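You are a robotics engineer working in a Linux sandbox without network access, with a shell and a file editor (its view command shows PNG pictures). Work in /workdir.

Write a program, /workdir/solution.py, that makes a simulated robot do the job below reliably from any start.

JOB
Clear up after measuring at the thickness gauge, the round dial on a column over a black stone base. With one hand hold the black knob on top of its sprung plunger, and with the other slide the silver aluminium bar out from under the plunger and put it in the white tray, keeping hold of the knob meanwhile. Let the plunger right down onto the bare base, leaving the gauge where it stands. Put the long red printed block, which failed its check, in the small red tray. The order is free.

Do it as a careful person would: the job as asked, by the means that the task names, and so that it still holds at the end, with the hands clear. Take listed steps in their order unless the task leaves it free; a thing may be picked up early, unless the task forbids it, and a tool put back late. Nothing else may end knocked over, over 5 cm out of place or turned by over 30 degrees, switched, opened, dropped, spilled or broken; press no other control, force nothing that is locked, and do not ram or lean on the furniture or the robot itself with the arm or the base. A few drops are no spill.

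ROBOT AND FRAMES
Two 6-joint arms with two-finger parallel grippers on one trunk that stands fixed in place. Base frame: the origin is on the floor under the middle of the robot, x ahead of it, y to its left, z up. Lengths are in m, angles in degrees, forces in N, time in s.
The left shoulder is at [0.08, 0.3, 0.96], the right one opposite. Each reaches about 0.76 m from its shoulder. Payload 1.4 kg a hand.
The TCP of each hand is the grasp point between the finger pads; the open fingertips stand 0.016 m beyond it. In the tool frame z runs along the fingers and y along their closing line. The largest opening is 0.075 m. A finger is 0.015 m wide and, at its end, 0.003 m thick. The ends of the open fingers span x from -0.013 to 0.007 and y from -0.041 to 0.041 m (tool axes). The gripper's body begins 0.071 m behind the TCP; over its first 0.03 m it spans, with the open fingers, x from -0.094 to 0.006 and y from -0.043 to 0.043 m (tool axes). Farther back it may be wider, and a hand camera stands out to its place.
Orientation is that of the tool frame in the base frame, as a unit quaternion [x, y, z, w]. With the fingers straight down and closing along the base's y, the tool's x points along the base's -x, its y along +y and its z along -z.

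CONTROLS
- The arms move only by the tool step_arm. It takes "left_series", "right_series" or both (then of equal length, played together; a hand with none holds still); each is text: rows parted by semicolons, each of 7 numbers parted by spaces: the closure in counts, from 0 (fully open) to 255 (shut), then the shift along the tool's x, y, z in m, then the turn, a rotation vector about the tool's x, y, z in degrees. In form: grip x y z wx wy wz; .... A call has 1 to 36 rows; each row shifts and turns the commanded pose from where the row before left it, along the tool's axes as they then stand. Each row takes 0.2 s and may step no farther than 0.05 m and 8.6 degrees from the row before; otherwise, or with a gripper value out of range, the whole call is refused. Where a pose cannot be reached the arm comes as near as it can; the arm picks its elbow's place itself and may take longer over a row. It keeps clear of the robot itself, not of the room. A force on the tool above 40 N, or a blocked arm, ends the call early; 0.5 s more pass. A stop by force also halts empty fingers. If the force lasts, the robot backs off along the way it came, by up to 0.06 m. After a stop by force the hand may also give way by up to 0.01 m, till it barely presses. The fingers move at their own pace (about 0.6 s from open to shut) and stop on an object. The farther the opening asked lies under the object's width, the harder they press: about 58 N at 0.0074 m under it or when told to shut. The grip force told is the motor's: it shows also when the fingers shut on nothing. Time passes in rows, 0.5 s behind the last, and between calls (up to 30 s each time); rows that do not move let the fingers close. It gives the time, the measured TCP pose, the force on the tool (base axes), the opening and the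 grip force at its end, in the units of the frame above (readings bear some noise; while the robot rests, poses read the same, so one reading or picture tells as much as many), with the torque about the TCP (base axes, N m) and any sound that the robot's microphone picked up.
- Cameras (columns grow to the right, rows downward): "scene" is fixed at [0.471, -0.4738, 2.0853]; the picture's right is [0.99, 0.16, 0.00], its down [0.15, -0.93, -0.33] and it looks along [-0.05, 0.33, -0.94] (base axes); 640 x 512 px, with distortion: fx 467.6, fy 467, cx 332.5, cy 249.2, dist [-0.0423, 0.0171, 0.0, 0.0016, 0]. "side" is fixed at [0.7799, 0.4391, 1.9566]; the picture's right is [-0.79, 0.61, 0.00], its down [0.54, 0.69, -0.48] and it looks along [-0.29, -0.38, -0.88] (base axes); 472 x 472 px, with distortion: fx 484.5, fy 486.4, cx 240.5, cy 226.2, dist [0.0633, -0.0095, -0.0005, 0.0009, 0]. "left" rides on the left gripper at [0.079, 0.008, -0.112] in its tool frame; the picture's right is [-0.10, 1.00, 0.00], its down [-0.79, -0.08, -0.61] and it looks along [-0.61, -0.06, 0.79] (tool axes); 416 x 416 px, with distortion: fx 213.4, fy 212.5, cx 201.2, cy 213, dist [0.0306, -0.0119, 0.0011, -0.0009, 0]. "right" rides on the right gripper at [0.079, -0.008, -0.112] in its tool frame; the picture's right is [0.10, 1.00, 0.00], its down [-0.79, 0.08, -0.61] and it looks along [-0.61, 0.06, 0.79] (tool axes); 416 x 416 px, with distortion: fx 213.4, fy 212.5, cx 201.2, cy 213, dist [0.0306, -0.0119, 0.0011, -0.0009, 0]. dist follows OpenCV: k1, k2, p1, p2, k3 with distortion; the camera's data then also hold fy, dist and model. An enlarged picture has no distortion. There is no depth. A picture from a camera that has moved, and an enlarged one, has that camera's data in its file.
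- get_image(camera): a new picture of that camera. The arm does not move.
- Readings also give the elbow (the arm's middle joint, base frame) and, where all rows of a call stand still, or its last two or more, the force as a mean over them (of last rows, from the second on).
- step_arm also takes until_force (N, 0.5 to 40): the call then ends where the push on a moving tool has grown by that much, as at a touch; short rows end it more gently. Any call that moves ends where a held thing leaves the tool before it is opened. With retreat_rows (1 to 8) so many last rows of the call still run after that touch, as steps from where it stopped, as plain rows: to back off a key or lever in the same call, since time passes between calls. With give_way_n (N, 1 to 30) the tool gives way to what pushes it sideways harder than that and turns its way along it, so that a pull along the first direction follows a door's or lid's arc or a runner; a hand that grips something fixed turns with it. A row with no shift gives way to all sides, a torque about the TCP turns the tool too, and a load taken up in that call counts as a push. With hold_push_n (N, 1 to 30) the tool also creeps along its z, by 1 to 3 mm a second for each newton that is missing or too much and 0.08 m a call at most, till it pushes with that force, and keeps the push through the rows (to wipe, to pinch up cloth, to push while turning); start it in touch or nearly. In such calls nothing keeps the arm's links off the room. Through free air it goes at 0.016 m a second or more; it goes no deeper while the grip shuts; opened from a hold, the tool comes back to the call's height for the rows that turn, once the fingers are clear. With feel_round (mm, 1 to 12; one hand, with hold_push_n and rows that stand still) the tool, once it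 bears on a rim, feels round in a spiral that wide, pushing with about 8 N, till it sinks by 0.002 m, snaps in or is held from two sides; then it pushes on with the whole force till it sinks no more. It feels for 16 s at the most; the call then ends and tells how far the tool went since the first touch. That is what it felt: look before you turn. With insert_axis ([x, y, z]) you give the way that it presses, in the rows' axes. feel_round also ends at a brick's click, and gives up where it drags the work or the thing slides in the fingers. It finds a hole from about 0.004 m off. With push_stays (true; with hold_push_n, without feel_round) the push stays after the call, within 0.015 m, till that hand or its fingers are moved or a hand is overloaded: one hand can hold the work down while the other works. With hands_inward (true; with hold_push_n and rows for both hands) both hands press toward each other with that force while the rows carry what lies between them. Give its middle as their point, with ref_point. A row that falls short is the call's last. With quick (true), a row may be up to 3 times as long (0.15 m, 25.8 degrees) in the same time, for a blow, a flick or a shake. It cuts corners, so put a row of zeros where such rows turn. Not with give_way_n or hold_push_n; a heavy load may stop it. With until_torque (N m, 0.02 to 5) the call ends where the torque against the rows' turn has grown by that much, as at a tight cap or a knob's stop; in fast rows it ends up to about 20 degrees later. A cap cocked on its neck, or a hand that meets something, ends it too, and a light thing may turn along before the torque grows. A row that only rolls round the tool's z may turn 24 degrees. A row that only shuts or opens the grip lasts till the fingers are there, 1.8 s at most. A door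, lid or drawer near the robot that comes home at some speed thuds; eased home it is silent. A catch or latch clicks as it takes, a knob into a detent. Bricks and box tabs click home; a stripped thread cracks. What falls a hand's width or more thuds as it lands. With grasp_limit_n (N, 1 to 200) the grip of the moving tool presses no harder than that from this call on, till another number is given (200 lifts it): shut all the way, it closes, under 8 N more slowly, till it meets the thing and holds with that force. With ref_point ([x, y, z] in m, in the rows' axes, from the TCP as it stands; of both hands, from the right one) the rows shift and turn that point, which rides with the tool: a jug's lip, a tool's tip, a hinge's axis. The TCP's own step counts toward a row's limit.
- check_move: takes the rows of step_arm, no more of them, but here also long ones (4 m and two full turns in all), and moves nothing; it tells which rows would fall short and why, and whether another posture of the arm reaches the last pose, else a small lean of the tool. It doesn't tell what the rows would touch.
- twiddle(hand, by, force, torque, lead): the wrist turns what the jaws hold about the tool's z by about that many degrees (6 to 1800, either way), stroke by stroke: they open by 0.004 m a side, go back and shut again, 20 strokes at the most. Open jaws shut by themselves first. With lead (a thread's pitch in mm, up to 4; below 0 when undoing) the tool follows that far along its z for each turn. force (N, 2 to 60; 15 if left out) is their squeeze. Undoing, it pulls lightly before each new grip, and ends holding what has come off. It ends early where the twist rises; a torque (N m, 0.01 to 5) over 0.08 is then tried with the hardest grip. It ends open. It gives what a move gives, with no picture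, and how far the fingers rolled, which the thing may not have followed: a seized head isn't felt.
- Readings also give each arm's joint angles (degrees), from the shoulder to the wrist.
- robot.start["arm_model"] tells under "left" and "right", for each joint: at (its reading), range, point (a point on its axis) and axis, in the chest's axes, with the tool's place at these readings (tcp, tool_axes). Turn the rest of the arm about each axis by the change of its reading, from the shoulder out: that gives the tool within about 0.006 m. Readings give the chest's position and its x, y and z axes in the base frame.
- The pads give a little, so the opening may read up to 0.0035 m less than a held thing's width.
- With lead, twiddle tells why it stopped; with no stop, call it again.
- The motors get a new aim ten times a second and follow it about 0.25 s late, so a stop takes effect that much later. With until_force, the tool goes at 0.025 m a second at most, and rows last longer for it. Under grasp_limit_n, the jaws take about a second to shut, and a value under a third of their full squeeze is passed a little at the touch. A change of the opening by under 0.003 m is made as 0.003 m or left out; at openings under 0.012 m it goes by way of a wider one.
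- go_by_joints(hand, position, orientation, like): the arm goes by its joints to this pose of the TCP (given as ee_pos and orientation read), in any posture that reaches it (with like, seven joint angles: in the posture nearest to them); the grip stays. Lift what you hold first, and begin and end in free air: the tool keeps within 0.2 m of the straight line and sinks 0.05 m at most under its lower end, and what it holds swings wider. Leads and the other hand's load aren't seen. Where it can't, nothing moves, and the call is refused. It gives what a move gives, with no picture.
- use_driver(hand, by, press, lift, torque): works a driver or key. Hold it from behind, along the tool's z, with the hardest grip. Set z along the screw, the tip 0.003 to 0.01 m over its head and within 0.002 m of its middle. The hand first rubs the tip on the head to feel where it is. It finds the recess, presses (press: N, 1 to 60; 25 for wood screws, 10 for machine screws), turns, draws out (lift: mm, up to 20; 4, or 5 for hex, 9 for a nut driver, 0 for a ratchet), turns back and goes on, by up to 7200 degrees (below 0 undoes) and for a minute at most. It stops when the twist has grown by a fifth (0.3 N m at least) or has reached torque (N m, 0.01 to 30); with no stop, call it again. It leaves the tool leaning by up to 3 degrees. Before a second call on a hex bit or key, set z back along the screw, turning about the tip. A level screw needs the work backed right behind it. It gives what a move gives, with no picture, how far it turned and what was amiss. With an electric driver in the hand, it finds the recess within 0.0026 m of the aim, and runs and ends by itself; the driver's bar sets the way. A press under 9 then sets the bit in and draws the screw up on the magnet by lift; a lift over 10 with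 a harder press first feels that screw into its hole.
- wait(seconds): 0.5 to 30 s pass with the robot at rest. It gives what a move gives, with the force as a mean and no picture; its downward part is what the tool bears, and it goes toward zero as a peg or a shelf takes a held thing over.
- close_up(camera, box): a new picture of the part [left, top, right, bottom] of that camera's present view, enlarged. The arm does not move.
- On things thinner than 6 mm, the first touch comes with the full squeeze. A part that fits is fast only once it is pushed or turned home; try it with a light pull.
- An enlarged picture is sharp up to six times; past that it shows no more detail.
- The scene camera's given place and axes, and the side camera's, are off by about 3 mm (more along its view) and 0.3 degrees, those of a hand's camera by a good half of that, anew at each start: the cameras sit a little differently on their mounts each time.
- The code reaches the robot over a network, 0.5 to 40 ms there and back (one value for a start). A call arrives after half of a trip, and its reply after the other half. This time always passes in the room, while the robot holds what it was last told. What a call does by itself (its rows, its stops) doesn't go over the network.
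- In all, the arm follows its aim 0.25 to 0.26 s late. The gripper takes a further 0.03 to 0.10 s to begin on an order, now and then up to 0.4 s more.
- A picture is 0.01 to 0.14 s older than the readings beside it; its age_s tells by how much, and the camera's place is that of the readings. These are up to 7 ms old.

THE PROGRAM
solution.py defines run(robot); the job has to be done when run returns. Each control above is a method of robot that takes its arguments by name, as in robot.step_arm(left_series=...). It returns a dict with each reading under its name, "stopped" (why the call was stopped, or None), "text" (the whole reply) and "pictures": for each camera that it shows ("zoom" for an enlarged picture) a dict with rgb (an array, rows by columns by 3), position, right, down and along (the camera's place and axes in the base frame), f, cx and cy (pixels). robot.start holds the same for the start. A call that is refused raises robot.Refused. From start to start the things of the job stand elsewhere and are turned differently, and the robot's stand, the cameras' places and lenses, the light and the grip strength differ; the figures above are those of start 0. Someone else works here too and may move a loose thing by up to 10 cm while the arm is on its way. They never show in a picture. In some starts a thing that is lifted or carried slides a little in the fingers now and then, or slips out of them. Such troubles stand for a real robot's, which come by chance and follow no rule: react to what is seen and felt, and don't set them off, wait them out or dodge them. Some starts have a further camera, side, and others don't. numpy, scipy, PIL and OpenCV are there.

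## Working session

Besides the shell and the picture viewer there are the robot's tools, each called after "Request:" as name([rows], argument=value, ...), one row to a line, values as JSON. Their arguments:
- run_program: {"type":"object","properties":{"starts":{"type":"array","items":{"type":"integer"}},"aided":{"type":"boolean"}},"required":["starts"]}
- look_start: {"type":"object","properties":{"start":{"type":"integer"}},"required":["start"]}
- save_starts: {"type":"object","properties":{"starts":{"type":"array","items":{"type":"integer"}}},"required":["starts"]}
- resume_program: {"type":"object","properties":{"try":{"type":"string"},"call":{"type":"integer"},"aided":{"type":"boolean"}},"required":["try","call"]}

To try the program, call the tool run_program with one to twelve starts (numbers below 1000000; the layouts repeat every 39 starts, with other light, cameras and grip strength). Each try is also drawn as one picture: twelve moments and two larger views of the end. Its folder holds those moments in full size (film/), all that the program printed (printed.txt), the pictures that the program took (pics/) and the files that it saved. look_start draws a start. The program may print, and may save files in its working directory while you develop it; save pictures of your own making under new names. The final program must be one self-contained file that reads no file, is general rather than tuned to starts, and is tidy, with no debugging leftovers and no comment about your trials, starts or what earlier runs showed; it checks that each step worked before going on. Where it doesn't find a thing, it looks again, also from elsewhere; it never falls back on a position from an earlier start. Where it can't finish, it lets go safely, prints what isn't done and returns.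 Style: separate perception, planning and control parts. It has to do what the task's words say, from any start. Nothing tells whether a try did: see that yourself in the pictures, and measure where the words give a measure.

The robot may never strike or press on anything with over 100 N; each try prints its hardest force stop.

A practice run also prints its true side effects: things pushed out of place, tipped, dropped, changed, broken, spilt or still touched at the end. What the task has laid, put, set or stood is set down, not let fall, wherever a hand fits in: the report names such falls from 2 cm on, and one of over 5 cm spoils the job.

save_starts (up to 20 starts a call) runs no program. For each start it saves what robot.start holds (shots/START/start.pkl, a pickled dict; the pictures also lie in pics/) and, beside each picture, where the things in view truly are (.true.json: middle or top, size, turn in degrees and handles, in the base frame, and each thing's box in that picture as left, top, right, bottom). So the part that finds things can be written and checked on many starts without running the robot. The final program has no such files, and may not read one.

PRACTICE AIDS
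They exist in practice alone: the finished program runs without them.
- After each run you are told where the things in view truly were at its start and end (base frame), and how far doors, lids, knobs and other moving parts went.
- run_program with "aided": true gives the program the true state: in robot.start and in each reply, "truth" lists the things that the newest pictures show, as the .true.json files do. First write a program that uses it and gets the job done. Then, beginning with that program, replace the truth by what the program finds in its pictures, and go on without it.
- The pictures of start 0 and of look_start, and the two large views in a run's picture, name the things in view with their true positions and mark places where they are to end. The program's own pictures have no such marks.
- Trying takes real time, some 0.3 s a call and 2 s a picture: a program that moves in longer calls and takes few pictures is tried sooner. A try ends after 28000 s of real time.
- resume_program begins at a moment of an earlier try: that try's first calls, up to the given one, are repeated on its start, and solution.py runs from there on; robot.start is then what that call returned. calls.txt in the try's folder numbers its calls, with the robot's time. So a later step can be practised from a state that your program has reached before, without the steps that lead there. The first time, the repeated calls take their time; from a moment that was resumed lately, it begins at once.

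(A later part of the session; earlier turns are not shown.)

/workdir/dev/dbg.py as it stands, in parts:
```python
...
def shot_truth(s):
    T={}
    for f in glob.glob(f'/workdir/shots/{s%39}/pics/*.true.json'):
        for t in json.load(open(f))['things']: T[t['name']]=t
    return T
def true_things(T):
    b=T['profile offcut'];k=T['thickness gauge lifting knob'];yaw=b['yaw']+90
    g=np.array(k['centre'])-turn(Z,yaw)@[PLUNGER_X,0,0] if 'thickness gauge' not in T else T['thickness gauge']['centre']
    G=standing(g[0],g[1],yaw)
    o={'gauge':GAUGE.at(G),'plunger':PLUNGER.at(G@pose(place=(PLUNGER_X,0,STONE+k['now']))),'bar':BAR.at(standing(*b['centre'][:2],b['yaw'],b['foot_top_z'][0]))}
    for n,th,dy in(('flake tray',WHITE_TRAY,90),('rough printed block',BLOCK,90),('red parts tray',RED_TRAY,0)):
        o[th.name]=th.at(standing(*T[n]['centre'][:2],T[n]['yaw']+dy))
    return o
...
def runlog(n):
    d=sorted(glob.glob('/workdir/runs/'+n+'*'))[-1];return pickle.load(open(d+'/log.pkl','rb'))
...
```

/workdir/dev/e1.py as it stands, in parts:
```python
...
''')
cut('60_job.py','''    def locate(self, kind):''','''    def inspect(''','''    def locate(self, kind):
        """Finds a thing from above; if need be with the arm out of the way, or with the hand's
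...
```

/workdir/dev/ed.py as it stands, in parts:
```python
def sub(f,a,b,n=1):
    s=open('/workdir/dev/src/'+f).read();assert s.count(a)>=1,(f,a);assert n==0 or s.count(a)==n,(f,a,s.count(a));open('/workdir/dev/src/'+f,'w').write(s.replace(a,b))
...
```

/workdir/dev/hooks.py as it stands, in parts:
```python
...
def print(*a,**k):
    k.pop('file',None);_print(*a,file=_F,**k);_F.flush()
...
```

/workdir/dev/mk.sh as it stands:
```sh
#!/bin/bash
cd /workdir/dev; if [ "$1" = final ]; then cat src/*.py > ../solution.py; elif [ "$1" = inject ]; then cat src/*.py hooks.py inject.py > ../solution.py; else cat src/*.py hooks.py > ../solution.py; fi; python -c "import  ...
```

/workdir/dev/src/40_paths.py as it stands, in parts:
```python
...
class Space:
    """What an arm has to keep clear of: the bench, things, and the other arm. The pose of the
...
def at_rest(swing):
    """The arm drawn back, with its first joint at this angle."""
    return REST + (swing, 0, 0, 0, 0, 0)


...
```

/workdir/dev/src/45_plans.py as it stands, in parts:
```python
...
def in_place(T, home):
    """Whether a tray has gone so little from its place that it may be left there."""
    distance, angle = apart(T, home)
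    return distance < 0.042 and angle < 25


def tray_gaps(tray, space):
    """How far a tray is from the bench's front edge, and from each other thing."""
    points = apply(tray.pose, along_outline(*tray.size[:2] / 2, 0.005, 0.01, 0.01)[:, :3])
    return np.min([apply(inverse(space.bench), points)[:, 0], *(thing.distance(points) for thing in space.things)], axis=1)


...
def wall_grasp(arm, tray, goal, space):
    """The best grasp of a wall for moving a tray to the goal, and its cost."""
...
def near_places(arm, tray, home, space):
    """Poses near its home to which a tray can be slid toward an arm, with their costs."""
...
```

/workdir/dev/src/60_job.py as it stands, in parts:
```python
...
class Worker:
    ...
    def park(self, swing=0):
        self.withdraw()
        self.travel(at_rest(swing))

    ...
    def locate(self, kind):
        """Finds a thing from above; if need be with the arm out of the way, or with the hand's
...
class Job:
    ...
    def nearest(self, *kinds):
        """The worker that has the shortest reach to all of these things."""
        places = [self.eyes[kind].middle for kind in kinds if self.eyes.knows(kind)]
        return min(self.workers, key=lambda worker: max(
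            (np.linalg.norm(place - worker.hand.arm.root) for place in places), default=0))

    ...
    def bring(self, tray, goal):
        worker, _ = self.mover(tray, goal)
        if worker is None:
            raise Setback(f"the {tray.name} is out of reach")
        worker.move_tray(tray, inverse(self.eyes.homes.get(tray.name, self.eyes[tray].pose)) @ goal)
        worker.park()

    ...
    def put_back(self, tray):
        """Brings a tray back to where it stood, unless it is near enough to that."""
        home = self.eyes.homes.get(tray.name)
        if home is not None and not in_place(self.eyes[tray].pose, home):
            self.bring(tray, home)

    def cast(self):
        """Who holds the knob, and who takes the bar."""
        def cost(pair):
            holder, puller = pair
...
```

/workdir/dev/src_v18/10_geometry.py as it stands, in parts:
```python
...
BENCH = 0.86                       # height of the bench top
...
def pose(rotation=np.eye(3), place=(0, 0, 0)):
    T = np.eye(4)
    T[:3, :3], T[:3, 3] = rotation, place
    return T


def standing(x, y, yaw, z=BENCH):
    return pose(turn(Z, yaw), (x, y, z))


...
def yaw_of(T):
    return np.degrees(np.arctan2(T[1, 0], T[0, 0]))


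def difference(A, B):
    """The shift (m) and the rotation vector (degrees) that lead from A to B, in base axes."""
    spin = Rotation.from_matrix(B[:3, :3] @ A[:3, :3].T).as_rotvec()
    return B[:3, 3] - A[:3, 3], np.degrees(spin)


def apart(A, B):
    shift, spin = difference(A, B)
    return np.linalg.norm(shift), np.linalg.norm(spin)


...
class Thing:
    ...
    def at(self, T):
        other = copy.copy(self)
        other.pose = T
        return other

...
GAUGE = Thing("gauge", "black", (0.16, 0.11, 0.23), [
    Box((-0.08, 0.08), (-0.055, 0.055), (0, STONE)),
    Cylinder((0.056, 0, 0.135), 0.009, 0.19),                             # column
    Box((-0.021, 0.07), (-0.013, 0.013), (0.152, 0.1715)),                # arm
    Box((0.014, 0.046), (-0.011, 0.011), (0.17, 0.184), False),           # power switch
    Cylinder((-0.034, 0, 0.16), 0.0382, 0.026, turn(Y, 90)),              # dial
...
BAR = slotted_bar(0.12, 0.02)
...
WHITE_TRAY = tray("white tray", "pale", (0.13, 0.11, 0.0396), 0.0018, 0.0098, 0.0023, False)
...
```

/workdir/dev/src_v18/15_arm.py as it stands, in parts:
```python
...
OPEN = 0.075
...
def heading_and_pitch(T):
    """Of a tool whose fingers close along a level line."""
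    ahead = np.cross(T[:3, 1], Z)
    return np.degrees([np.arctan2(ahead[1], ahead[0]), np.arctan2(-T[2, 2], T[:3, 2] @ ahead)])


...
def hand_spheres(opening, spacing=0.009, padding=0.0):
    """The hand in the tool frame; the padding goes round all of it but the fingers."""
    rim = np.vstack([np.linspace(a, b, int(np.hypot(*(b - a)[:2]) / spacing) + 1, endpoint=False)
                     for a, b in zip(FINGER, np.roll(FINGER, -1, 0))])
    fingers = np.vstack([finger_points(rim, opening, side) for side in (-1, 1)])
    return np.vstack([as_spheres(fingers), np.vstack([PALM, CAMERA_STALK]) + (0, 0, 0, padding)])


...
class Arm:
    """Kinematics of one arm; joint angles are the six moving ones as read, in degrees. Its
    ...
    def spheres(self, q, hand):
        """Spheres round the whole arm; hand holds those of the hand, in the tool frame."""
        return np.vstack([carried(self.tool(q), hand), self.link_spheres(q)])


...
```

```bash
cd /workdir/dev; cat src/30_eyes.py; tail -40 ../runs/028_start498/log.txt; ls ../runs/028_start498 | head -30
```

```text
# ======================================================================================
# Perception: where the hands and the things truly are
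# ======================================================================================

ERROR_SPREAD = np.array([0.7, 0.7, 0.5, 3.0, 1.8, 1.8] + [0.0035] * 3 + [0.6] * 3)
ERROR_DRIFT = np.array([0.3, 0.3, 0.3, 0.8, 0.9, 0.7] + [0.0025] * 3 + [0.4] * 3)
FIRM_SEAT = np.array([0.0015, 0.0004, 0.0015, 0.5, 2, 0.5])    # play of a held thing, in the tool's axes
LOOSE_SEAT = np.array([0.008, 0.0005, 0.008, 0.7, 5, 0.7])
SLIPS = ((0, 0), (-10, 0), (10, 0), (-20, 0), (20, 0), (0, 0.018), (0, -0.018))     # its tilts and slides
LIKELY, SURE, CERTAIN, BEYOND_DOUBT = 0.4, 0.5, 0.62, 0.78     # shares of a thing's edges that a picture bears out


class Calibration:
    """A Kalman filter over the errors of one arm, which drift as its posture changes. In the first
    posture, q, the shift of the arm makes up for what the joints' offsets do to the TCP."""

    def __init__(self, side, q):
        self.arm, self.posture = Arm(side), q
        ties = np.eye(12)
        ties[6:9, :6] = -self.slopes(q)[:3, :6]
        self.covariance = ties @ np.diag(ERROR_SPREAD ** 2) @ ties.T
        self.prior = self.arm, self.posture, self.covariance
        self.mount = None          # correction of the camera's place, in the tool frame

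    def unlearn(self):
        self.arm, self.posture, self.covariance = self.prior

    def slopes(self, q):
        """How the tool shifts and turns with each error."""
        here = self.arm.tool(q)
        others = (Arm(self.arm.side, self.arm.errors + step) for step in np.diag(0.01 * ERROR_SPREAD))
        return np.array([np.concatenate(difference(here, arm.tool(q))) for arm in others]).T / (0.01 * ERROR_SPREAD)

    def doubt(self, q):
        """Six shifts and turns by which the tool may be off in this posture."""
        travelled = np.linalg.norm(q - self.posture)
        self.covariance = self.covariance + np.diag(ERROR_DRIFT ** 2) * min(0.06 + travelled / 60, 1.5)
        self.posture, slopes = q, self.slopes(q)
        return np.linalg.cholesky(slopes @ self.covariance @ slopes.T)

    def learn(self, true_pose, doubt, remaining):
        """Takes in a measured pose of the tool, and the covariance that remains of the doubt."""
        gain = self.covariance @ self.slopes(self.posture).T @ np.linalg.inv(doubt @ doubt.T)
        for _ in range(4):
            miss = np.concatenate(difference(self.arm.tool(self.posture), true_pose))
            self.arm = Arm(self.arm.side, self.arm.errors + gain @ miss)
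        self.covariance = self.covariance - gain @ doubt @ (np.eye(6) - remaining) @ (gain @ doubt).T


def plunger_on(T, height):
    """The plunger of a gauge, with its foot at a height over the base."""
    return PLUNGER.at(T @ standing(PLUNGER_X, 0, 0, STONE + height))


def gauge_with_parts(T):
    """The gauge as after measuring: the bar lies across the base, under the plunger."""
    return [GAUGE.at(T), plunger_on(T, BAR.size[2]), BAR.at(T @ standing(PLUNGER_X + 0.003, 0, 90, STONE))]


def own_freedoms(things, spread):
    """How things may lie other than thought. The first stands on the bench; the others lie on
    or in it, and go along with it."""
    groups = []
    for k, thing in enumerate(things[1:], 1):
        along, across = thing.pose[:3, 0], thing.pose[:3, 1]
        if thing.name == "plunger":
            groups.append(Freedoms([k], thing.middle, np.r_[2 * spread * Z, 0, 0, 0]))
        elif things[0].name == "gauge" and lies_on(thing, things[0]):
            groups.append(Freedoms([k], thing.middle, [np.r_[6 * spread * along, 0, 0, 0],
                                                       np.r_[spread / 2 * across, 0, 0, 0], np.r_[0, 0, 0, 2 * Z]]))
        else:
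            groups.append(floating([k], thing.middle, 2 * spread, 1500 * spread))
    return groups + [sliding(range(len(things)), things[0].middle, spread, 500 * spread)]


def shows_through(picture, thing, trays):
    """The share of the edges of trays behind a thing that the picture shows all the same."""
    bare, behind = (Fit(picture, trays, [], front).refined(np.zeros(0), (1.5,)) for front in ([], [thing]))
    return (bare.support @ bare.seen - behind.support @ behind.seen) / (bare.seen.sum() - behind.seen.sum() + 20)


def fit_resting(picture, guesses, others):
    """The likeliest way in which a thing rests, or None; the first guess may settle it. Edges
    that the trays among the other things account for do not count."""
    trays, masked = [other for other in others if len(other.walls)], copy.deepcopy(picture)
    for column, row in Fit(picture, trays, []).linearised(np.zeros(0), 2)[0].round().astype(int).tolist():
        cv2.circle(masked.covered, (column, row), 2, 1, -1)
    fits = []
    for guess in guesses:
        level = Freedoms([0], guess.middle, np.diag([0.005, 0.005, 0.001, 0.7, 0.7, 5]))
        fit = likeliest(masked, [guess], level if guess.level else floating([0], guess.middle, 0.003, 4), others)
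        found = fit.things[0]
        if found.level == guess.level and shows_through(picture, found, trays) < SURE:
            if guess is guesses[0] and fit.support[0] - fit.clash > BEYOND_DOUBT:
                return fit
            fits.append((colour_share(picture, found), fit))
    least = max([0.5, *(share - 0.15 for share, _ in fits)])
    return max((fit for share, fit in fits if share > least), key=lambda fit: fit.evidence, default=None)


class Eyes:
    """Keeps the poses of the things, by name, and brings them up to date from pictures."""

    def __init__(self, rig):
        self.rig, self.things = rig, {}
        self.doubted = set()       # names of the things that may have gone from their poses
        self.witnesses = {}        # of each thing: the cameras that can make it out where it is
        self.homes = {}            # of the trays that have been moved: where they stood
        self.bench = None          # pose of the bench's front edge
        self.overhead = [camera for camera in ("scene", "side") if camera in rig.robot.start["pictures"]]

    def __getitem__(self, kind):
        return self.things[kind.name]

    def knows(self, kind):
        return kind.name in self.things

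    def trusts(self, kind):
        return self.knows(kind) and kind.name not in self.doubted

    def keep(self, *things):
        self.things.update({thing.name: thing for thing in things})
        self.doubted -= {thing.name for thing in things}

    def doubt(self, kind):
        self.doubted.add(kind.name)

    def forget(self, *kinds):
        for kind in kinds:
            self.things.pop(kind.name, None)

    def others(self, *kinds):
        return [thing for name, thing in self.things.items() if name not in [kind.name for kind in kinds]]

    def gauge_parts(self):
        return [GAUGE, PLUNGER] + [BAR] * (self.knows(BAR) and lies_on(self[BAR], self[GAUGE]))

    def bearers(self, kind):
        """A list of the one thing that this lies on or in, or leans against; empty on the bare bench."""
        return bearers(self[kind], self.others(kind, PLUNGER))

    def placed(self, picture, camera):
        """Puts a hand's camera where it truly is, for a picture that has it where it is read."""
        hand = self.rig.hands.get(camera)
        if hand:
            mount = pose() if hand.calibration.mount is None else hand.calibration.mount
            picture.move(hand.pose @ mount @ inverse(hand.read_pose))
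        return picture

    def frame(self, camera, points, margin):
        """The part of a camera's view that holds the points, with a margin round them."""
        whole = Picture(self.rig.robot.start["pictures"][camera])
        if camera in self.rig.hands:
            hand = self.rig.hands[camera]
            whole.move(hand.read_pose @ inverse(hand.first_pose))
        if points is None:
            return [0, 0, *whole.size.tolist()]
        uv = self.placed(whole, camera).project(points)
        span = np.ptp(uv, axis=0) + 2 * margin * whole.f / max(np.median(whole.depth(points)), 0.1)
        size = whole.size * np.clip((span / whole.size).max(), 0.2, 1)
        corner = np.clip((uv.min(0) + uv.max(0) - size) / 2, 0, whole.size - size)
        return np.concatenate([corner, corner + size]).astype(int).tolist()

    def picture(self, camera, points=None, margin=0.0):
        """A close-up of some points, or the whole view, with what the robot covers in it marked."""
        reply = self.rig.robot.close_up(camera=camera, box=self.frame(camera, points, margin))
        picture = self.placed(Picture(reply["pictures"]["zoom"]), camera)
        for side, hand in self.rig.hands.items():
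            for finger in (-1, 1):
                points = apply(hand.pose, finger_points(FINGER, hand.opening, finger))
                if (picture.depth(points) > 0.02).all():
                    picture.fill(picture.covered, points)
            body = carried(hand.pose, PALM) if side == camera else hand.spheres() + (0, 0, 0, 0.008)
            for *centre, radius in body[picture.depth(body[:, :3]) > 0.04]:
                column, row = picture.project(np.array(centre)).astype(int).tolist()
                cv2.circle(picture.covered, (column, row), int(radius * picture.f / picture.depth(centre)), 1, -1)
        picture.covered = cv2.dilate(picture.covered, np.ones((7, 7), np.uint8))
        return picture

    def blockers(self, things):
        return self.others(*things) + [hand.held for hand in self.rig.hands.values() if hand.load]

    def exposed(self, camera, thing):
        """Whether a fixed camera has a thing in view, past the robot."""
        whole, corners = Picture(self.rig.robot.start["pictures"][camera]), thing.corners()
        spheres = np.vstack([hand.spheres() for hand in self.rig.hands.values()])
        spans = np.linalg.norm(whole.project(corners)[:, None] - whole.project(spheres[:, :3]), axis=2)
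        free = (spans > (spheres[:, 3] + 0.01) * whole.f / whole.depth(spheres[:, :3])).all(1)
        return (free & whole.shows(corners)).mean() > 0.8

    def examine(self, camera, guess):
        """Fits a thing in a close-up. Gives it, back on the bench, with its parts, and how sure that is."""
        things = gauge_with_parts(guess.pose) if guess.name == GAUGE.name else [guess]
        picture = self.picture(camera, np.vstack([thing.corners() for thing in things]), 0.034)
        errors = (0.005, 2.0) if camera in self.rig.hands else (0.004, 0.15)
        freedoms = own_freedoms(things, 0.008) + [floating(range(len(things)), picture.eye, *errors)]
        fit = Fit(picture, things, freedoms, self.blockers(things)).solved()
        first = fit.things[0]
        place = picture.on_level(picture.project(first.middle), guess.middle[2])
        levelled = standing(*place[:2], yaw_of(first.pose), guess.pose[2, 3]) @ inverse(first.pose)
        sure = fit.support[0] - fit.clash - overflow(picture, first, fit.blockers)
        sure *= min(fit.seen[0] / 60, colour_share(picture, first) / 0.6, 1)
        if guess.name == BLOCK.name and sure > SURE:
            hollow = Fit(picture, [RED_TRAY.at(first.pose)], [floating([0], first.middle, 0.004, 2)]).solved()
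            sure *= hollow.support[0] < SURE
        return [thing.at(levelled @ thing.pose) for thing in fit.things], sure

    def search(self, kind, camera):
        """Looks for a thing all over the bench, where most of it would be in view."""
        picture, best, surest = self.picture(camera), None, SURE
        known = [other for other in self.others(kind, PLUNGER) if self.trusts(other)]
        for guess in (guess for shape in stances(kind) for guess in candidates(picture, shape, self.bench, 8)):
            taken = any(np.linalg.norm((guess.middle - other.middle)[:2]) < 0.03 for other in known)
            if not taken and open_share(picture, guess, known) > 0.6:
                things, sure = self.examine(camera, guess)
                if sure > surest:
                    best, surest = things, sure
                if surest > CERTAIN:
                    break
        if best:
            self.keep(*best)
            self.witnesses[kind.name] = {camera}
        return bool(best)

    def confirm(self, kind):
        """Checks from above that a thing is where it was. Unless it is in doubt, it is taken to
        have stayed while the robot hides it from its witnesses."""
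        cameras = [camera for camera in self.overhead if self.knows(kind) and self.exposed(camera, self[kind])]
        fits = {camera: self.examine(camera, self[kind]) for camera in cameras}
        sightings = {camera: things for camera, (things, sure) in fits.items() if sure > SURE}
        witnesses = self.witnesses.get(kind.name, set(self.overhead))
        if sightings:
            self.witnesses[kind.name] = witnesses.difference(cameras).union(sightings)
            things = next(iter(sightings.values()))
            if not self.trusts(kind) or apart(things[0].pose, self[kind].pose)[0] > 0.015:
                self.keep(*things)
        elif witnesses.intersection(cameras):
            self.doubt(kind)
        return self.trusts(kind)

    def find(self, kind):
        return self.confirm(kind) or any(self.search(kind, camera) for camera in self.overhead)

    def measure_mount(self, hand):
        """Finds from the open fingers how the hand's camera sits."""
        fingers = FINGERS.at(hand.pose)
        picture = self.picture(hand.side, apply(hand.pose, np.vstack([wire.points for wire in FINGERS.solids])), 0.005)
        picture.covered[:] = 0
        fit = Fit(picture, [fingers], [floating([0], picture.eye, 0.0012, 0.12)]).solved()
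        if fit.score > LIKELY:
            hand.calibration.mount = inverse(fit.things[0].pose) @ hand.pose

    def measure_load(self, hand, picture):
        """Finds how the load sits in the fingers; it may have slid or tipped in them."""
        here, held = hand.pose, hand.held
        pad, across = apply(here, PAD), here[:3, 1]
        firm, loose = (Freedoms([0], pad, np.kron(np.eye(2), here[:3, :3].T) * play[:, None])
                       for play in (FIRM_SEAT, LOOSE_SEAT))
        fit = likeliest(picture, [held], firm, self.others())
        if fit.support[0] < BEYOND_DOUBT:
            guesses = [held.at(shifted(swivel(pad, tilt, across) @ held.pose, slide * np.cross(across, Z)))
                       for tilt, slide in SLIPS]
            slipped = likeliest(picture, guesses, loose, self.others())
            if slipped.support[0] > SURE and slipped.evidence > fit.evidence + 8:
                fit = slipped
        if fit.support[0] > LIKELY:
            hand.load = held.at(inverse(here) @ fit.things[0].pose)

    def look(self, hand, *kinds, spread=0.002):
        """Measures with the hand's camera where the hand truly is beside these things, how they
        lie, and how its load sits. Gives those of them that the picture bears out."""
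        if hand.calibration.mount is None and hand.opening > OPEN - 0.001:
            self.measure_mount(hand)
        things, load = [self[kind] for kind in kinds], [hand.held] if hand.load else []
        here, doubt = hand.pose, hand.calibration.doubt(hand.joints)
        freedoms = own_freedoms(things, spread) + [Freedoms(range(len(things)), here[:3, 3], doubt.T)]
        margin = 0.01 + 2 * np.linalg.norm(doubt[:3], axis=1).max()
        picture = self.picture(hand.side, np.vstack([thing.corners() for thing in things + load]), margin)
        if load:
            self.measure_load(hand, picture)
        fit = Fit(picture, things, freedoms, self.blockers(things)).solved()
        least = SURE if kinds[0].name in (BLOCK.name, BAR.name) else LIKELY
        least += overflow(picture, fit.things[0], fit.blockers)
        if fit.seen[0] < 30 or fit.support[0] < least or colour_share(picture, fit.things[0], load) < 0.5:
            return []
        error = freedoms[-1].motion(fit.amounts[-6:])
        hand.calibration.learn(inverse(error) @ here, doubt, np.linalg.inv(fit.certainty)[-6:, -6:])
        seen = [k for k in range(len(things)) if fit.support[k] > LIKELY]
        self.keep(*(fit.things[k].at(inverse(error) @ fit.things[k].pose) for k in seen))
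        return [kinds[k] for k in seen]

    def look_round(self, hand, kind, reach, least):
        """Whether the hand's camera finds a thing at rest within reach of its pose. On the bare
        bench it has to be certain; on or in another thing, it has to have the least support."""
        others = self.others(kind)
        guesses = list(resting_places(self[kind], others, reach))
        picture = self.picture(hand.side, np.vstack([guess.corners() for guess in guesses]), 0.005)
        fit = fit_resting(picture, guesses, others)
        if fit and fit.evidence > 15:
            found = fit.things[0].resting(fit.start[0].pose[2, 3]) if fit.things[0].level else fit.things[0]
            if fit.support[0] > (least if bearers(found, others) else CERTAIN):
                self.keep(found)
                return True
        self.doubt(kind)
        return False


 221.6 descend r 
 223.6    creep r 1 len 9 off [1.2] F [-1.4, 0.2, 1.7]
 224.5    creep r 1 len 7 off [0.7] F [0.3, 0.0, 1.1]
 225.5    creep r 1 len 4 off [1.3] F [-0.4, 0.3, 1.3]
 226.4    creep r 1 len 6 off [0.7] F [0.9, 0.2, 1.6]
 227.4    creep r 1 len 7 off [0.6] F [0.1, -0.4, 0.1]
 228.3    creep r 1 len 7 off [0.5] F [0.5, -0.5, 2.8]
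 229.3    creep r 1 len 5 off [0.7] F [-0.3, -0.1, 1.5]
 229.3 let_go r 
 230.4    open r ['25.0'] 25.2 0.1
 230.4 rise_from r white tray
 232.4    creep r 2 len 12 off [0.9 1.6] F [-1.5, 1.0, -3.1]
 232.4 depart r 
 234.1   look#44 r white tray 1 [0.63] [423] corr [ 0.3 -0.1 -1.3] [ 0.1 -0.3 -0. ] own [0.1 0.3 0.2]
 234.1   round#45 0.021 True 0.80/231 [ 0.509 -0.503  0.874] tilt 0
 234.1 park r 
 237.8 lower_plunger l 
 237.8 move_plunger l 
 246.6    settle l 3 [-0.  -0.4 -6.3] -> [ 0.7 -1.  -6.2] 3.1
 246.6    creep l 9 len 34 off [1.3 1.  0.9 1.6 0.7 0.6 0.5 0.8 1.3] F [13.0, -14.6, 3.0]
 246.6 leave_knob l 
 248.8   !! None ["left hand out of reach, approached as far as the arm can: row 1 (row 1: the arm can't take that pose from this posture; short by 0.0 m and 3.0 degrees)"]
 248.8    open l [] 75.0 0.0
 248.8 depart l 
 252.3   look#46 l gauge,plunger 2 [0.57 0.69] [305  87] corr [ 1.8 -0.8 -1.1] [0.2 0.1 0.2] own [ 0.  -0.4  0.4 -0.2]
 252.3 stand_down l 
 252.3 stand_down r 
 252.3 SETBACK the white tray is out of reach
 252.3 recover l 
 252.3 recover r 
 252.3 SETBACK the white tray is out of reach
 252.3 recover l 
 252.3 recover r 
 252.3 SETBACK the white tray is out of reach
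 252.3 recover l 
 252.3 recover r 
Not done: putting the white tray back, because the white tray is out of reach.
 252.3 park l 
 257.6 park r 
real 944 s, cpu 70
calls.txt
film
film.png
fit000.jpg
fit001.jpg
fit002.jpg
fit003.jpg
fit004.jpg
fit005.jpg
fit006.jpg
fit007.jpg
fit008.jpg
fit009.jpg
fit010.jpg
fit011.jpg
fit012.jpg
fit013.jpg
fit014.jpg
fit015.jpg
fit016.jpg
fit017.jpg
fit018.jpg
fit019.jpg
fit020.jpg
fit021.jpg
fit022.jpg
fit023.jpg
fit024.jpg
fit025.jpg
fit026.jpg
```

```bash
cd /workdir/dev; export OMP_NUM_THREADS=1; cat > /tmp/q2.py <<'EOF'
from dbg import *
P=Arm('right')
o=true_things(shot_truth(30));g=o['gauge'];bench=g.pose@pose(place=-GAUGE.size[0]/2*X);o.pop('block');home=o.pop('white tray').pose
print('home',home[:3,3],yaw_of(home),'gauge',g.pose[:3,3],yaw_of(g.pose), 'red',o['red tray'].pose[:3,3])
tray=WHITE_TRAY.at(standing(0.51,-0.501,133));o['bar']=BAR.at(standing(0.514,-0.503,166,BENCH+0.004))
S=Space(list(o.values()),bench)
print('gaps at home',tray_gaps(tray.at(home),S))
print('home',wall_grasp(P,tray,home,S)[1], wall_grasp(Arm('left'),tray,home,S)[1])
for c,T in near_places(P,tray.at(home),home,S):
    d,a=apart(T,home)
    if d<0.04 and a<25:
        w,cw=wall_grasp(P,tray,T,S)
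        print('%.3f %.0f'%(d,a),difference(home,T)[0].round(3),difference(home,T)[1].round(0),'%.2f %.1f'%(c,cw), w and heading_and_pitch(tray.pose@w.tool).round())
EOF
PYTHONPATH=.:$PYTHONPATH python /tmp/q2.py; grep -n "move_tray\|lift_tray\|SETBACK\|white tray" ../runs/028_start498/log.txt | head -50
```

```text
home [ 0.779 -0.093  0.86 ] 173.0 gauge [ 0.608 -0.283  0.86 ] -45.0 red [ 0.31  -0.625  0.86 ]
gaps at home [-0.0165  0.119   0.177   0.3932  0.5882]
home 3.41839715902611 inf
0.020 22 [-0.015 -0.013  0.   ] [  0.   0. -22.] 0.17 inf None
0.020 11 [-0.015 -0.013  0.   ] [  0.   0. -11.] 0.11 3.3 [-47.  27.]
0.020 11 [-0.015 -0.013  0.   ] [ 0.  0. 11.] 0.11 5.5 [-47.  27.]
0.020 22 [-0.015 -0.013  0.   ] [ 0.  0. 22.] 0.17 3.2 [-47.  27.]
0.035 22 [-0.026 -0.023  0.   ] [  0.   0. -22.] 0.22 3.4 [-47.  27.]
0.035 11 [-0.026 -0.023  0.   ] [  0.   0. -11.] 0.16 2.6 [-47.  33.]
0.035 22 [-0.026 -0.023  0.   ] [ 0.  0. 22.] 0.22 2.4 [-47.  33.]
6:   5.3   examine#4 scene white tray 0.84 [ 0.776 -0.093  0.88 ] -7 [0.84]
61:  49.5 locate r white tray
62:  49.5   examine#19 scene white tray 0.85 [ 0.776 -0.093  0.88 ] -7 [0.85]
63:  49.5   examine#20 side white tray 0.75 [ 0.781 -0.091  0.88 ] -7 [0.75]
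83:  49.5 move_tray r white tray
85:  83.1 view r white tray
86:  96.3   look#23 r white tray 1 [0.76] [272] corr [-0.8  0.5  1.9] [-1.1  0.   0.1] own [ 0.  -0.2  0.2]
87:  96.3 reach_down r white tray
89: 100.6   look#24 r white tray 1 [0.7] [291] corr [-0.2  1.3 -0. ] [0.2 0.1 0.1] own [-0.  -0.1  0. ]
90: 100.6 align r white tray
93: 105.7   look#25 r white tray 1 [0.79] [280] corr [ 0.2 -0.1 -0.4] [-0.3  0.   0. ] own [-0.1 -0.1 -0.1]
100: 110.7 take r white tray
102: 113.8 lift_tray_to r 
106: 130.8 rise_from r white tray
109: 134.2   look#26 r white tray 1 [0.8] [280] corr [ 1.9 -1.   1. ] [ 0.5 -0.6 -0.1] own [-0.1  0.3  0. ]
166: 213.9 put r bar,white tray
167: 213.9 locate r white tray
168: 213.9   examine#41 side white tray 0.78 [ 0.514 -0.499  0.88 ] -47 [0.78]
169: 213.9 lay r white tray
170: 213.9 carry_over r white tray
172: 218.6   look#42 r white tray 1 [0.65] [390] corr [0.6 4.6 0.5] [0.8 0.3 0.6] own [-0.1 -0.5 -0.2]
173: 218.6 align r white tray
176: 221.6   look#43 r white tray 1 [0.59] [425] corr [-0.5 -0.2 -0.2] [-0.   0.1 -0. ] own [ 0.1  0.  -0. ]
187: 230.4 rise_from r white tray
190: 234.1   look#44 r white tray 1 [0.63] [423] corr [ 0.3 -0.1 -1.3] [ 0.1 -0.3 -0. ] own [0.1 0.3 0.2]
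204: 252.3 SETBACK the white tray is out of reach
207: 252.3 SETBACK the white tray is out of reach
210: 252.3 SETBACK the white tray is out of reach
213:Not done: putting the white tray back, because the white tray is out of reach.
```

View /workdir/runs/028_start498/film.png

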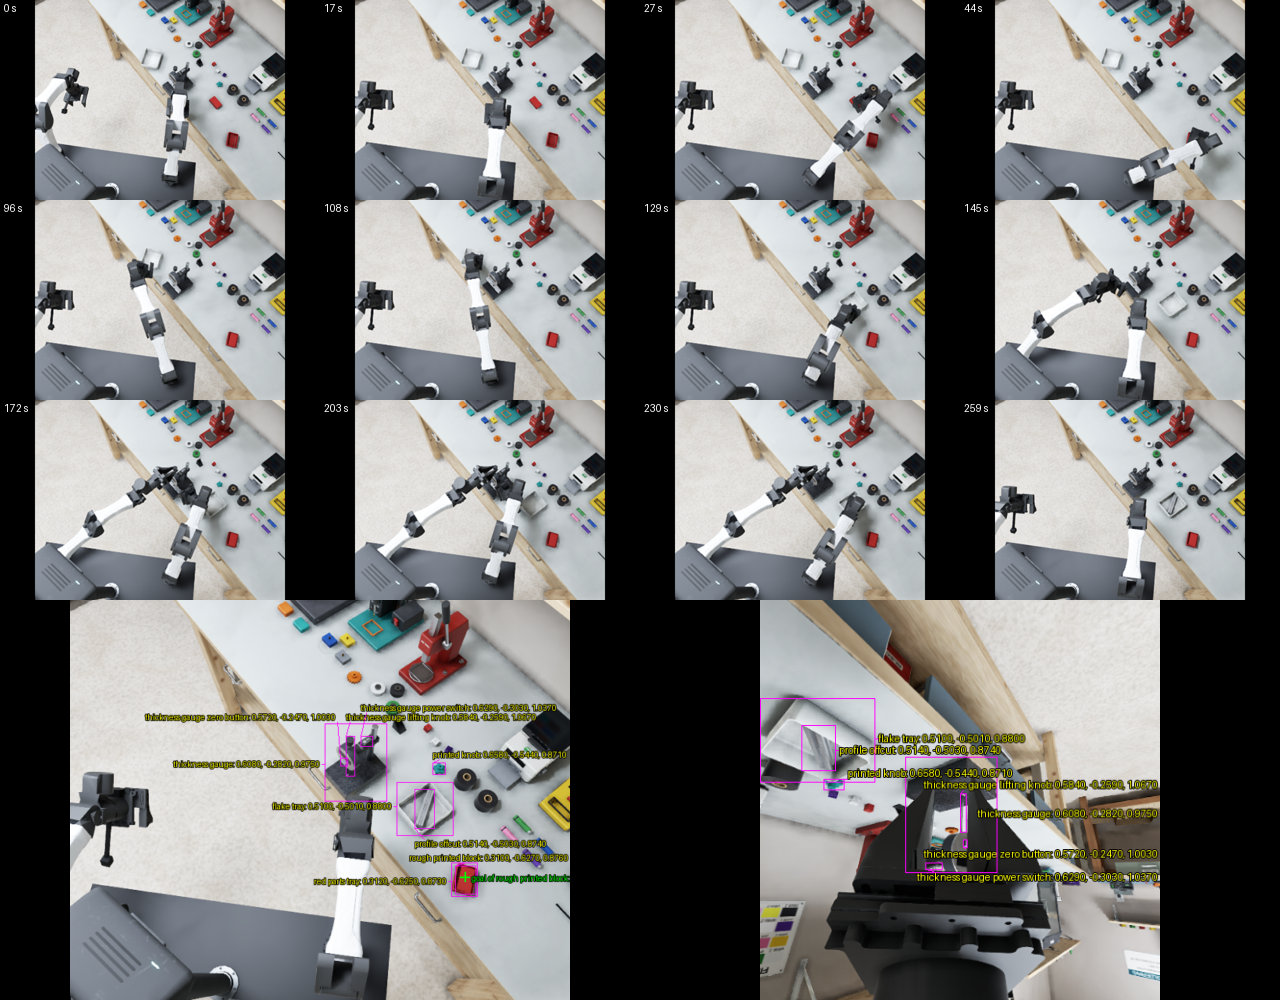

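```bash
cd /workdir/dev; export OMP_NUM_THREADS=1; cat > /tmp/q3.py <<'EOF'
from dbg import *
P=Arm('right');L=Arm('left')
o=true_things(shot_truth(30));g=o['gauge'];bench=g.pose@pose(place=-GAUGE.size[0]/2*X);o.pop('block');home=o.pop('white tray').pose
tray=WHITE_TRAY.at(standing(0.51,-0.501,133));o['bar']=BAR.at(standing(0.514,-0.503,166,BENCH+0.004))
e=runlog('028_start498')['fits'][-1]
q=e['hands']['left'][2]
for name,qq in(('left at knob',q),('left at rest',at_rest(0))):
    S=Space(list(o.values()),bench,L.spheres(qq,hand_spheres(OPEN)))
    print(name,wall_grasp(P,tray,home,S)[1])
EOF
PYTHONPATH=.:$PYTHONPATH python /tmp/q3.py
```

```text
left at knob inf
left at rest 3.41839715902611
```

```bash
cd /workdir/dev; cat ed.py; python - <<'EOF'
from ed import *
sub('60_job.py','''        if home is not None and not in_place(self.eyes[tray].pose, home):
            self.bring(tray, home)
''','''        if home is not None and not in_place(self.eyes[tray].pose, home):
            for worker in self.workers:
                worker.park()
            self.nearest(tray).locate(tray)
            self.bring(tray, home)
''')
EOF
./mk.sh
```

```text
def sub(f,a,b,n=1):
    s=open('/workdir/dev/src/'+f).read();assert s.count(a)>=1,(f,a);assert n==0 or s.count(a)==n,(f,a,s.count(a));open('/workdir/dev/src/'+f,'w').write(s.replace(a,b))
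def cut(f,a,b,new):
    s=open('/workdir/dev/src/'+f).read();assert s.count(a)==1,(f,a,s.count(a));i=s.index(a);j=s.index(b,i+len(a)) if b else len(s);open('/workdir/dev/src/'+f,'w').write(s[:i]+new+s[j:])
2725 ../solution.py
```

Request:
run_program(starts=[498,576], aided=true)

```text
start 498: the program ran to its end; ended at 358 s after 230 calls; force stops 0; side effects: none; picture: runs/029_start498/film.png
truly, at the start (base frame, m): thickness gauge lifting knob middle [0.585, -0.26, 1.087], slid to 0.0195 (shut 0.0, open 0.04); profile offcut middle [0.596, -0.257, 0.91], turned -135.0 degrees; flake tray middle [0.779, -0.093, 0.88], turned 83.0 degrees; rough printed block middle [0.528, -0.522, 0.872], turned 133.0 degrees; red parts tray middle [0.31, -0.625, 0.873], turned 171.0 degrees; thickness gauge middle [0.608, -0.283, 0.975], turned -135.0 degrees; thickness gauge zero button middle [0.573, -0.248, 1.003], slid to -0.0 (shut 0.0, open 0.003); thickness gauge power switch middle [0.629, -0.304, 1.037], turned to -12.0 degrees (shut -12.0, open 12.0); printed knob middle [0.658, -0.544, 0.871], turned -135.0 degrees; assembly bench fittings drawer middle [0.761, -0.294, 0.745], slid to 0.0 (shut 0.0, open 0.33); ribbon roll middle [0.622, -0.622, 0.881], turned -135.0 degrees; assembly bench prints drawer middle [0.372, -0.683, 0.745], slid to 0.0 (shut 0.0, open 0.33); printed bracket middle [0.792, -0.41, 0.877], turned -135.0 degrees; layer-shifted test cube middle [0.749, -0.525, 0.87], turned -126.0 degrees; ribbon roll middle [0.559, -0.686, 0.881], turned -135.0 degrees; unfinished test cube middle [0.728, -0.573, 0.867], turned -117.0 degrees
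truly, at the end (base frame, m): thickness gauge lifting knob middle [0.585, -0.259, 1.067], slid to -0.0 (shut 0.0, open 0.04); profile offcut middle [0.788, -0.09, 0.874], turned -156.0 degrees; flake tray middle [0.783, -0.096, 0.88], turned 83.0 degrees; rough printed block middle [0.311, -0.627, 0.876], turned 77.0 degrees; red parts tray middle [0.312, -0.626, 0.873], turned 170.0 degrees; thickness gauge zero button middle [0.573, -0.247, 1.003], slid to -0.0 (shut 0.0, open 0.003); thickness gauge power switch middle [0.629, -0.303, 1.037], turned to -12.0 degrees (shut -12.0, open 12.0); thickness gauge middle [0.608, -0.282, 0.975], turned -135.0 degrees; printed knob middle [0.658, -0.544, 0.871], turned -135.0 degrees
truly, parts that move: thickness gauge lifting knob slides from 0 (shut) to 40 (open) mm: 19.5 at the start, -0 to 26.8 on the way, -0 at the end; thickness gauge zero button slides from 0 (shut) to 3 (open) mm: -0 at the start, -0 to -0 on the way, -0 at the end; thickness gauge power switch turns from -12 (shut) to 12 (open) degrees: -12 at the start, -12 to -12 on the way, -12 at the end; assembly bench fittings drawer slides from 0 (shut) to 330 (open) mm: 0 at the start, 0 to 0 on the way, 0 at the end; assembly bench prints drawer slides from 0 (shut) to 330 (open) mm: 0 at the start, 0 to 0 on the way, 0 at the end; tag printer power switch turns from -12 (shut) to 12 (open) degrees: -12 at the start, -12 to -12 on the way, -12 at the end; second printed roller bearing slides from 0 (shut) to 6 (open) mm: 0 at the start, 0 to 0 on the way, 0 at the end; first printed roller bearing slides from 0 (shut) to 6 (open) mm: 0 at the start, 0 to 0 on the way, 0 at the end
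 304.4 the right arm was stopped: stopped in row 6 (right hand): the held thing left the tool; th

start 576: the program ran to its end; ended at 326 s after 230 calls; force stops 0; side effects: none; picture: runs/029_start576/film.png
truly, at the start (base frame, m): thickness gauge lifting knob middle [0.585, -0.26, 1.087], slid to 0.0195 (shut 0.0, open 0.04); profile offcut middle [0.596, -0.257, 0.91], turned -135.0 degrees; flake tray middle [0.779, -0.093, 0.88], turned 83.0 degrees; rough printed block middle [0.528, -0.522, 0.872], turned 133.0 degrees; red parts tray middle [0.31, -0.625, 0.873], turned 171.0 degrees; thickness gauge middle [0.608, -0.283, 0.975], turned -135.0 degrees; thickness gauge zero button middle [0.573, -0.248, 1.003], slid to -0.0 (shut 0.0, open 0.003); thickness gauge power switch middle [0.629, -0.304, 1.037], turned to -12.0 degrees (shut -12.0, open 12.0); printed knob middle [0.658, -0.544, 0.871], turned -135.0 degrees; assembly bench fittings drawer middle [0.761, -0.294, 0.745], slid to 0.0 (shut 0.0, open 0.33); ribbon roll middle [0.622, -0.622, 0.881], turned -135.0 degrees; assembly bench prints drawer middle [0.372, -0.683, 0.745], slid to 0.0 (shut 0.0, open 0.33); printed bracket middle [0.792, -0.41, 0.877], turned -135.0 degrees; layer-shifted test cube middle [0.749, -0.525, 0.87], turned -126.0 degrees; ribbon roll middle [0.559, -0.686, 0.881], turned -135.0 degrees; unfinished test cube middle [0.728, -0.573, 0.867], turned -117.0 degrees
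truly, at the end (base frame, m): thickness gauge lifting knob middle [0.584, -0.259, 1.067], slid to -0.0 (shut 0.0, open 0.04); profile offcut middle [0.782, -0.096, 0.874], turned -158.0 degrees; flake tray middle [0.779, -0.097, 0.88], turned 83.0 degrees; rough printed block middle [0.312, -0.627, 0.876], turned 78.0 degrees; red parts tray middle [0.313, -0.625, 0.873], turned 170.0 degrees; thickness gauge zero button middle [0.573, -0.248, 1.003], slid to -0.0 (shut 0.0, open 0.003); thickness gauge power switch middle [0.629, -0.303, 1.037], turned to -12.0 degrees (shut -12.0, open 12.0); thickness gauge middle [0.608, -0.283, 0.975], turned -135.0 degrees; printed knob middle [0.658, -0.544, 0.871], turned -135.0 degrees
truly, parts that move: thickness gauge lifting knob slides from 0 (shut) to 40 (open) mm: 19.5 at the start, -0 to 25.4 on the way, -0 at the end; thickness gauge zero button slides from 0 (shut) to 3 (open) mm: -0 at the start, -0 to -0 on the way, -0 at the end; thickness gauge power switch turns from -12 (shut) to 12 (open) degrees: -12 at the start, -12 to -12 on the way, -12 at the end; assembly bench fittings drawer slides from 0 (shut) to 330 (open) mm: 0 at the start, 0 to 0 on the way, 0 at the end; assembly bench prints drawer slides from 0 (shut) to 330 (open) mm: 0 at the start, 0 to 0 on the way, 0 at the end; tag printer power switch turns from -12 (shut) to 12 (open) degrees: -12 at the start, -12 to -12 on the way, -12 at the end; second printed roller bearing slides from 0 (shut) to 6 (open) mm: 0 at the start, 0 to 0 on the way, 0 at the end; first printed roller bearing slides from 0 (shut) to 6 (open) mm: 0 at the start, 0 to 0 on the way, 0 at the end
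```

```bash
cd /workdir/dev; awk '$1>250' ../runs/029_start498/log.txt | cut -c1-260; echo; awk '$1>250' ../runs/029_start576/log.txt | cut -c1-220; cat zm.py; cat ../runs/029_start498/printed.txt
```

```text
 263.8 lower_plunger l 
 263.8 move_plunger l 
 271.9    settle l 3 [ 0.6 -0.3 -7.1] -> [ 0.6 -0.7 -5.8] 2.9
 271.9    creep l 8 len 32 off [0.3 0.2 1.6 0.3 1.  1.2 1.3 1.2] F [6.7, -5.8, 2.1]
 271.9 leave_knob l 
 273.4    open l [] 75.0 0.0
 273.4 depart l 
 277.2   look#45 l gauge,plunger 2 [0.58 0.71] [283  84] corr [ 1.9 -1.4 -1.3] [0.9 0.5 0. ] own [-0.1 -0.5  0.4  0. ]
 277.2 stand_down l 
 277.2 stand_down r 
 277.2 park l 
 282.2 park r 
 283.2 locate r white tray
 283.2   examine#46 scene white tray 0.85 [ 0.506 -0.5    0.88 ] -48 [0.85]
 283.2   examine#47 side white tray 0.85 [ 0.512 -0.496  0.88 ] -48 [0.85]
 283.2 move_tray r white tray
 285.5    open r [] 75.0 0.1
 285.5 view r white tray
 288.6   look#48 r white tray 1 [0.76] [291] corr [0.5 0.7 2.4] [-0.7 -0.2  0. ] own [-0.  -0.3  0.1]
 288.6 reach_down r white tray
 291.1    open r ['28.0'] 27.9 0.1
 292.9   look#49 r white tray 1 [0.69] [289] corr [ 0.6  0.6 -0.8] [-0.   0.3  0.2] own [-0.2 -0.  -0.2]
 292.9 align r white tray
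 292.9   look#50 r white tray 1 [0.7] [303] corr [ 0.1 -0.1 -0. ] [0. 0. 0.] own [-0.  0. -0.]
 292.9 descend r 
 295.4    settle r 1 [-0.6  1.  -3.6] -> [0.8 0.3 0.6] 0.3
 295.4    creep r 2 len 6 off [1.5 0.9] F [-1.1, 1.2, 1.3]
 296.4    creep r 1 len 5 off [1.3] F [-0.7, 0.3, 2.2]
 297.4    creep r 1 len 8 off [0.4] F [0.9, 1.4, 1.7]
 298.3    creep r 1 len 7 off [0.8] F [-0.1, 1.3, 2.0]
 298.3 take r white tray
 301.4    grip r (20,) 2.4 24.5
 301.4 lift_tray_to r 
 304.4   !! stopped in row 6 (right hand): the held thing left the tool; the commanded pose is now the measured one ['stopped: stopped in row 6 (right hand): the held thing left the tool; the commanded pose is now the measured one']
 304.4 SETBACK the right arm was stopped: stopped in row 6 (right hand): the held thing left the tool; the commanded pose is now the measured one
 305.6    open r ['20.0'] 20.1 0.0
 305.6 recover l 
 305.6 recover r 
 305.6 park l 
 306.5 park r 
 309.7 locate r white tray
 309.7   examine#51 scene white tray 0.85 [ 0.479 -0.5    0.88 ] -49 [0.85]
 309.7   examine#52 side white tray 0.85 [ 0.486 -0.497  0.88 ] -49 [0.85]
 309.7 move_tray r white tray
 312.1    open r [] 74.7 0.1
 312.1 view r white tray
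 315.4   look#53 r white tray 1 [0.73] [282] corr [-1.1  0.7  1. ] [-0.  -0.3 -0.3] own [ 0.7 -0.4  0.2]
 315.4 reach_down r white tray
 319.5    open r ['28.0'] 29.7 0.1
 321.4   look#54 r white tray 1 [0.71] [257] corr [-0.6  0.4 -1. ] [0.2 0.  0.1] own [ 0.1  0.  -0.1]
 321.4 align r white tray
 321.4   look#55 r white tray 1 [0.76] [271] corr [-0.4  1.  -1. ] [ 0.1  0.2 -0.2] own [-0.  -0.2  0.2]
 322.9    settle r 1 [ 2.4 -2.2 -0.1] -> [ 1.1 -1.4 -1.8] 0.8
 322.9   look#56 r white tray 1 [0.77] [273] corr [ 0.4 -0.   0.6] [-0.1 -0.1 -0.1] own [-0.1 -0.   0.1]
 322.9 descend r 
 324.2    creep r 1 len 6 off [2.7] F [0.7, 1.2, 2.0]
 325.1    creep r 1 len 8 off [0.] F [-0.2, -0.5, 2.0]
 326.1    creep r 1 len 6 off [0.7] F [1.7, -0.2, 3.4]
 327.1    creep r 1 len 6 off [1.1] F [2.9, -0.3, 2.0]
 327.1 take r white tray
 329.6    grip r (20,) 2.4 23.2
 329.6 lift_tray_to r 
 343.5    settle r 1 [-0.8 -0.5 -4.4] -> [-2.7 -0.5 -1.7] 0.9
 343.5    creep r 4 len 16 off [0.7 2.3 2.5 3.2] F [-3.2, -0.3, -0.5]
 344.7    open r ['20.0'] 20.4 0.1
 344.7 rise_from r white tray
 346.6    creep r 2 len 12 off [1.6 1.6] F [-10.7, -3.6, -1.8]
 346.6 depart r 
 347.9   look#57 r white tray 1 [0.77] [236] corr [ 0.6 -1.9 -1.1] [-0.7  0.2 -0.3] own [-0.2 -0.1  0.3]
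 347.9 park r 
 356.5 park l 
 357.4 park r 
real 1079 s, cpu 97

 250.4    creep r 1 len 6 off [0.4] F [0.4, -1.2, 1.8]
 251.3    creep r 1 len 6 off [0.6] F [-2.6, 0.5, 1.3]
 252.2    creep r 1 len 6 off [0.3] F [-1.0, -0.8, 1.9]
 253.1    creep r 1 len 7 off [0.4] F [0.4, 0.0, 2.5]
 253.1 let_go r 
 254.4    open r ['25.0'] 25.4 0.0
 254.4 rise_from r white tray
 256.3    creep r 2 len 12 off [1.9 2.7] F [3.7, -2.3, -2.6]
 256.3 depart r 
 258.0   look#46 r white tray 1 [0.63] [420] corr [-0.  -0.4 -0.5] [ 0.  -0.2 -0.1] own [0.3 0.5 0.3]
 258.0   round#47 0.021 True 0.87/359 [ 0.501 -0.504  0.875] tilt 1
 258.0 park r 
 261.6 lower_plunger l 
 261.6 move_plunger l 
 269.9    settle l 3 [ 0.4  0.  -7.1] -> [ 0.7 -0.5 -6.5] 3.3
 269.9    creep l 9 len 34 off [0.3 0.4 0.3 0.3 0.5 0.5 0.5 0.8 1. ] F [10.1, -11.0, 3.3]
 269.9 leave_knob l 
 271.9   !! None ["left hand out of reach, approached as far as the arm can: row 1 (row 1: the arm can't take that pose from this posture; short by 0.0 m and 3.0 degrees)"]
 271.9    open l [] 74.5 0.0
 271.9 depart l 
 275.6   look#48 l gauge,plunger 2 [0.65 0.76] [296  91] corr [ 1.2 -1.6  0.3] [-0.4 -0.3 -0.1] own [ 0.2 -0.6  0.6  0.2]
 275.6 stand_down l 
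 275.6 stand_down r 
 275.6 park l 
 280.6 park r 
 281.5 locate r white tray
 281.5   examine#49 scene white tray 0.87 [ 0.502 -0.505  0.88 ] -47 [0.87]
 281.5   examine#50 side white tray 0.86 [ 0.501 -0.502  0.88 ] -47 [0.86]
 281.5 move_tray r white tray
 283.5    open r [] 74.9 0.0
 283.5 view r white tray
 286.5   look#51 r white tray 1 [0.83] [289] corr [1.  1.1 1.8] [-0.2 -0.5  0.1] own [ 0.  -0.2 -0. ]
 286.5 reach_down r white tray
 289.0    open r ['28.0'] 28.1 0.1
 290.8   look#52 r white tray 1 [0.81] [279] corr [ 0.1  0.8 -1.3] [0.3 0.1 0.1] own [-0.  -0.  -0.1]
 290.8 align r white tray
 290.8   look#53 r white tray 1 [0.82] [294] corr [-0.  -0.1 -0. ] [ 0.  0. -0.] own [-0.  0. -0.]
 290.8 descend r 
 292.2    creep r 1 len 6 off [2.6] F [-0.4, 1.9, 1.7]
 293.1    creep r 1 len 9 off [0.6] F [0.4, -0.2, 1.9]
 294.0    creep r 1 len 6 off [0.6] F [0.7, 1.1, 2.8]
 295.0    creep r 1 len 6 off [0.6] F [-0.2, -0.5, 2.3]
 295.0 take r white tray
 298.0    grip r (20,) 2.3 23.7
 298.0 lift_tray_to r 
 312.2    settle r 2 [-0.2  0.9 -2.4] -> [-0.8  0.  -1.3] 0.6
 312.2    creep r 4 len 12 off [1.2 1.4 1.5 1.3] F [-5.1, -1.5, 0.1]
 313.3    open r ['20.0'] 20.3 0.1
 313.3 rise_from r white tray
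 315.1    creep r 2 len 12 off [2.1 3.5] F [-8.4, -3.3, -2.1]
 315.1 depart r 
 316.2   look#54 r white tray 1 [0.73] [251] corr [ 1.6 -0.5 -2.5] [-0.2  0.2 -0. ] own [-0.3 -0.1 -0. ]
 316.2 park r 
 324.2 park l 
 325.5 park r 
real 959 s, cpu 82
import glob,cv2,numpy as np,os,sys
d=sorted(glob.glob('/workdir/runs/'+sys.argv[1]+'*'))[-1];a,b=map(float,sys.argv[2:4]);S=int(sys.argv[4]) if len(sys.argv)>4 else 170;C=1400//S
z=sorted(glob.glob(d+'/pics/*zoom.png'));ts=[float(c[1]) for c in map(str.split,open(d+'/calls.txt')) if c[3]=='close_up']
ims=[]
for f,t in zip(z,ts):
    if a<t<b:
        im=cv2.resize(cv2.imread(f),(S,S),interpolation=cv2.INTER_AREA);cv2.putText(im,'%.0f'%t,(3,16),0,0.55,(255,0,255),2);ims.append(im)
while len(ims)%C: ims.append(np.zeros_like(ims[0]))
cv2.imwrite('/workdir/view/a.png',np.vstack([np.hstack(ims[i:i+C]) for i in range(0,len(ims),C)]))
 304.4 the right arm was stopped: stopped in row 6 (right hand): the held thing left the tool; th
```

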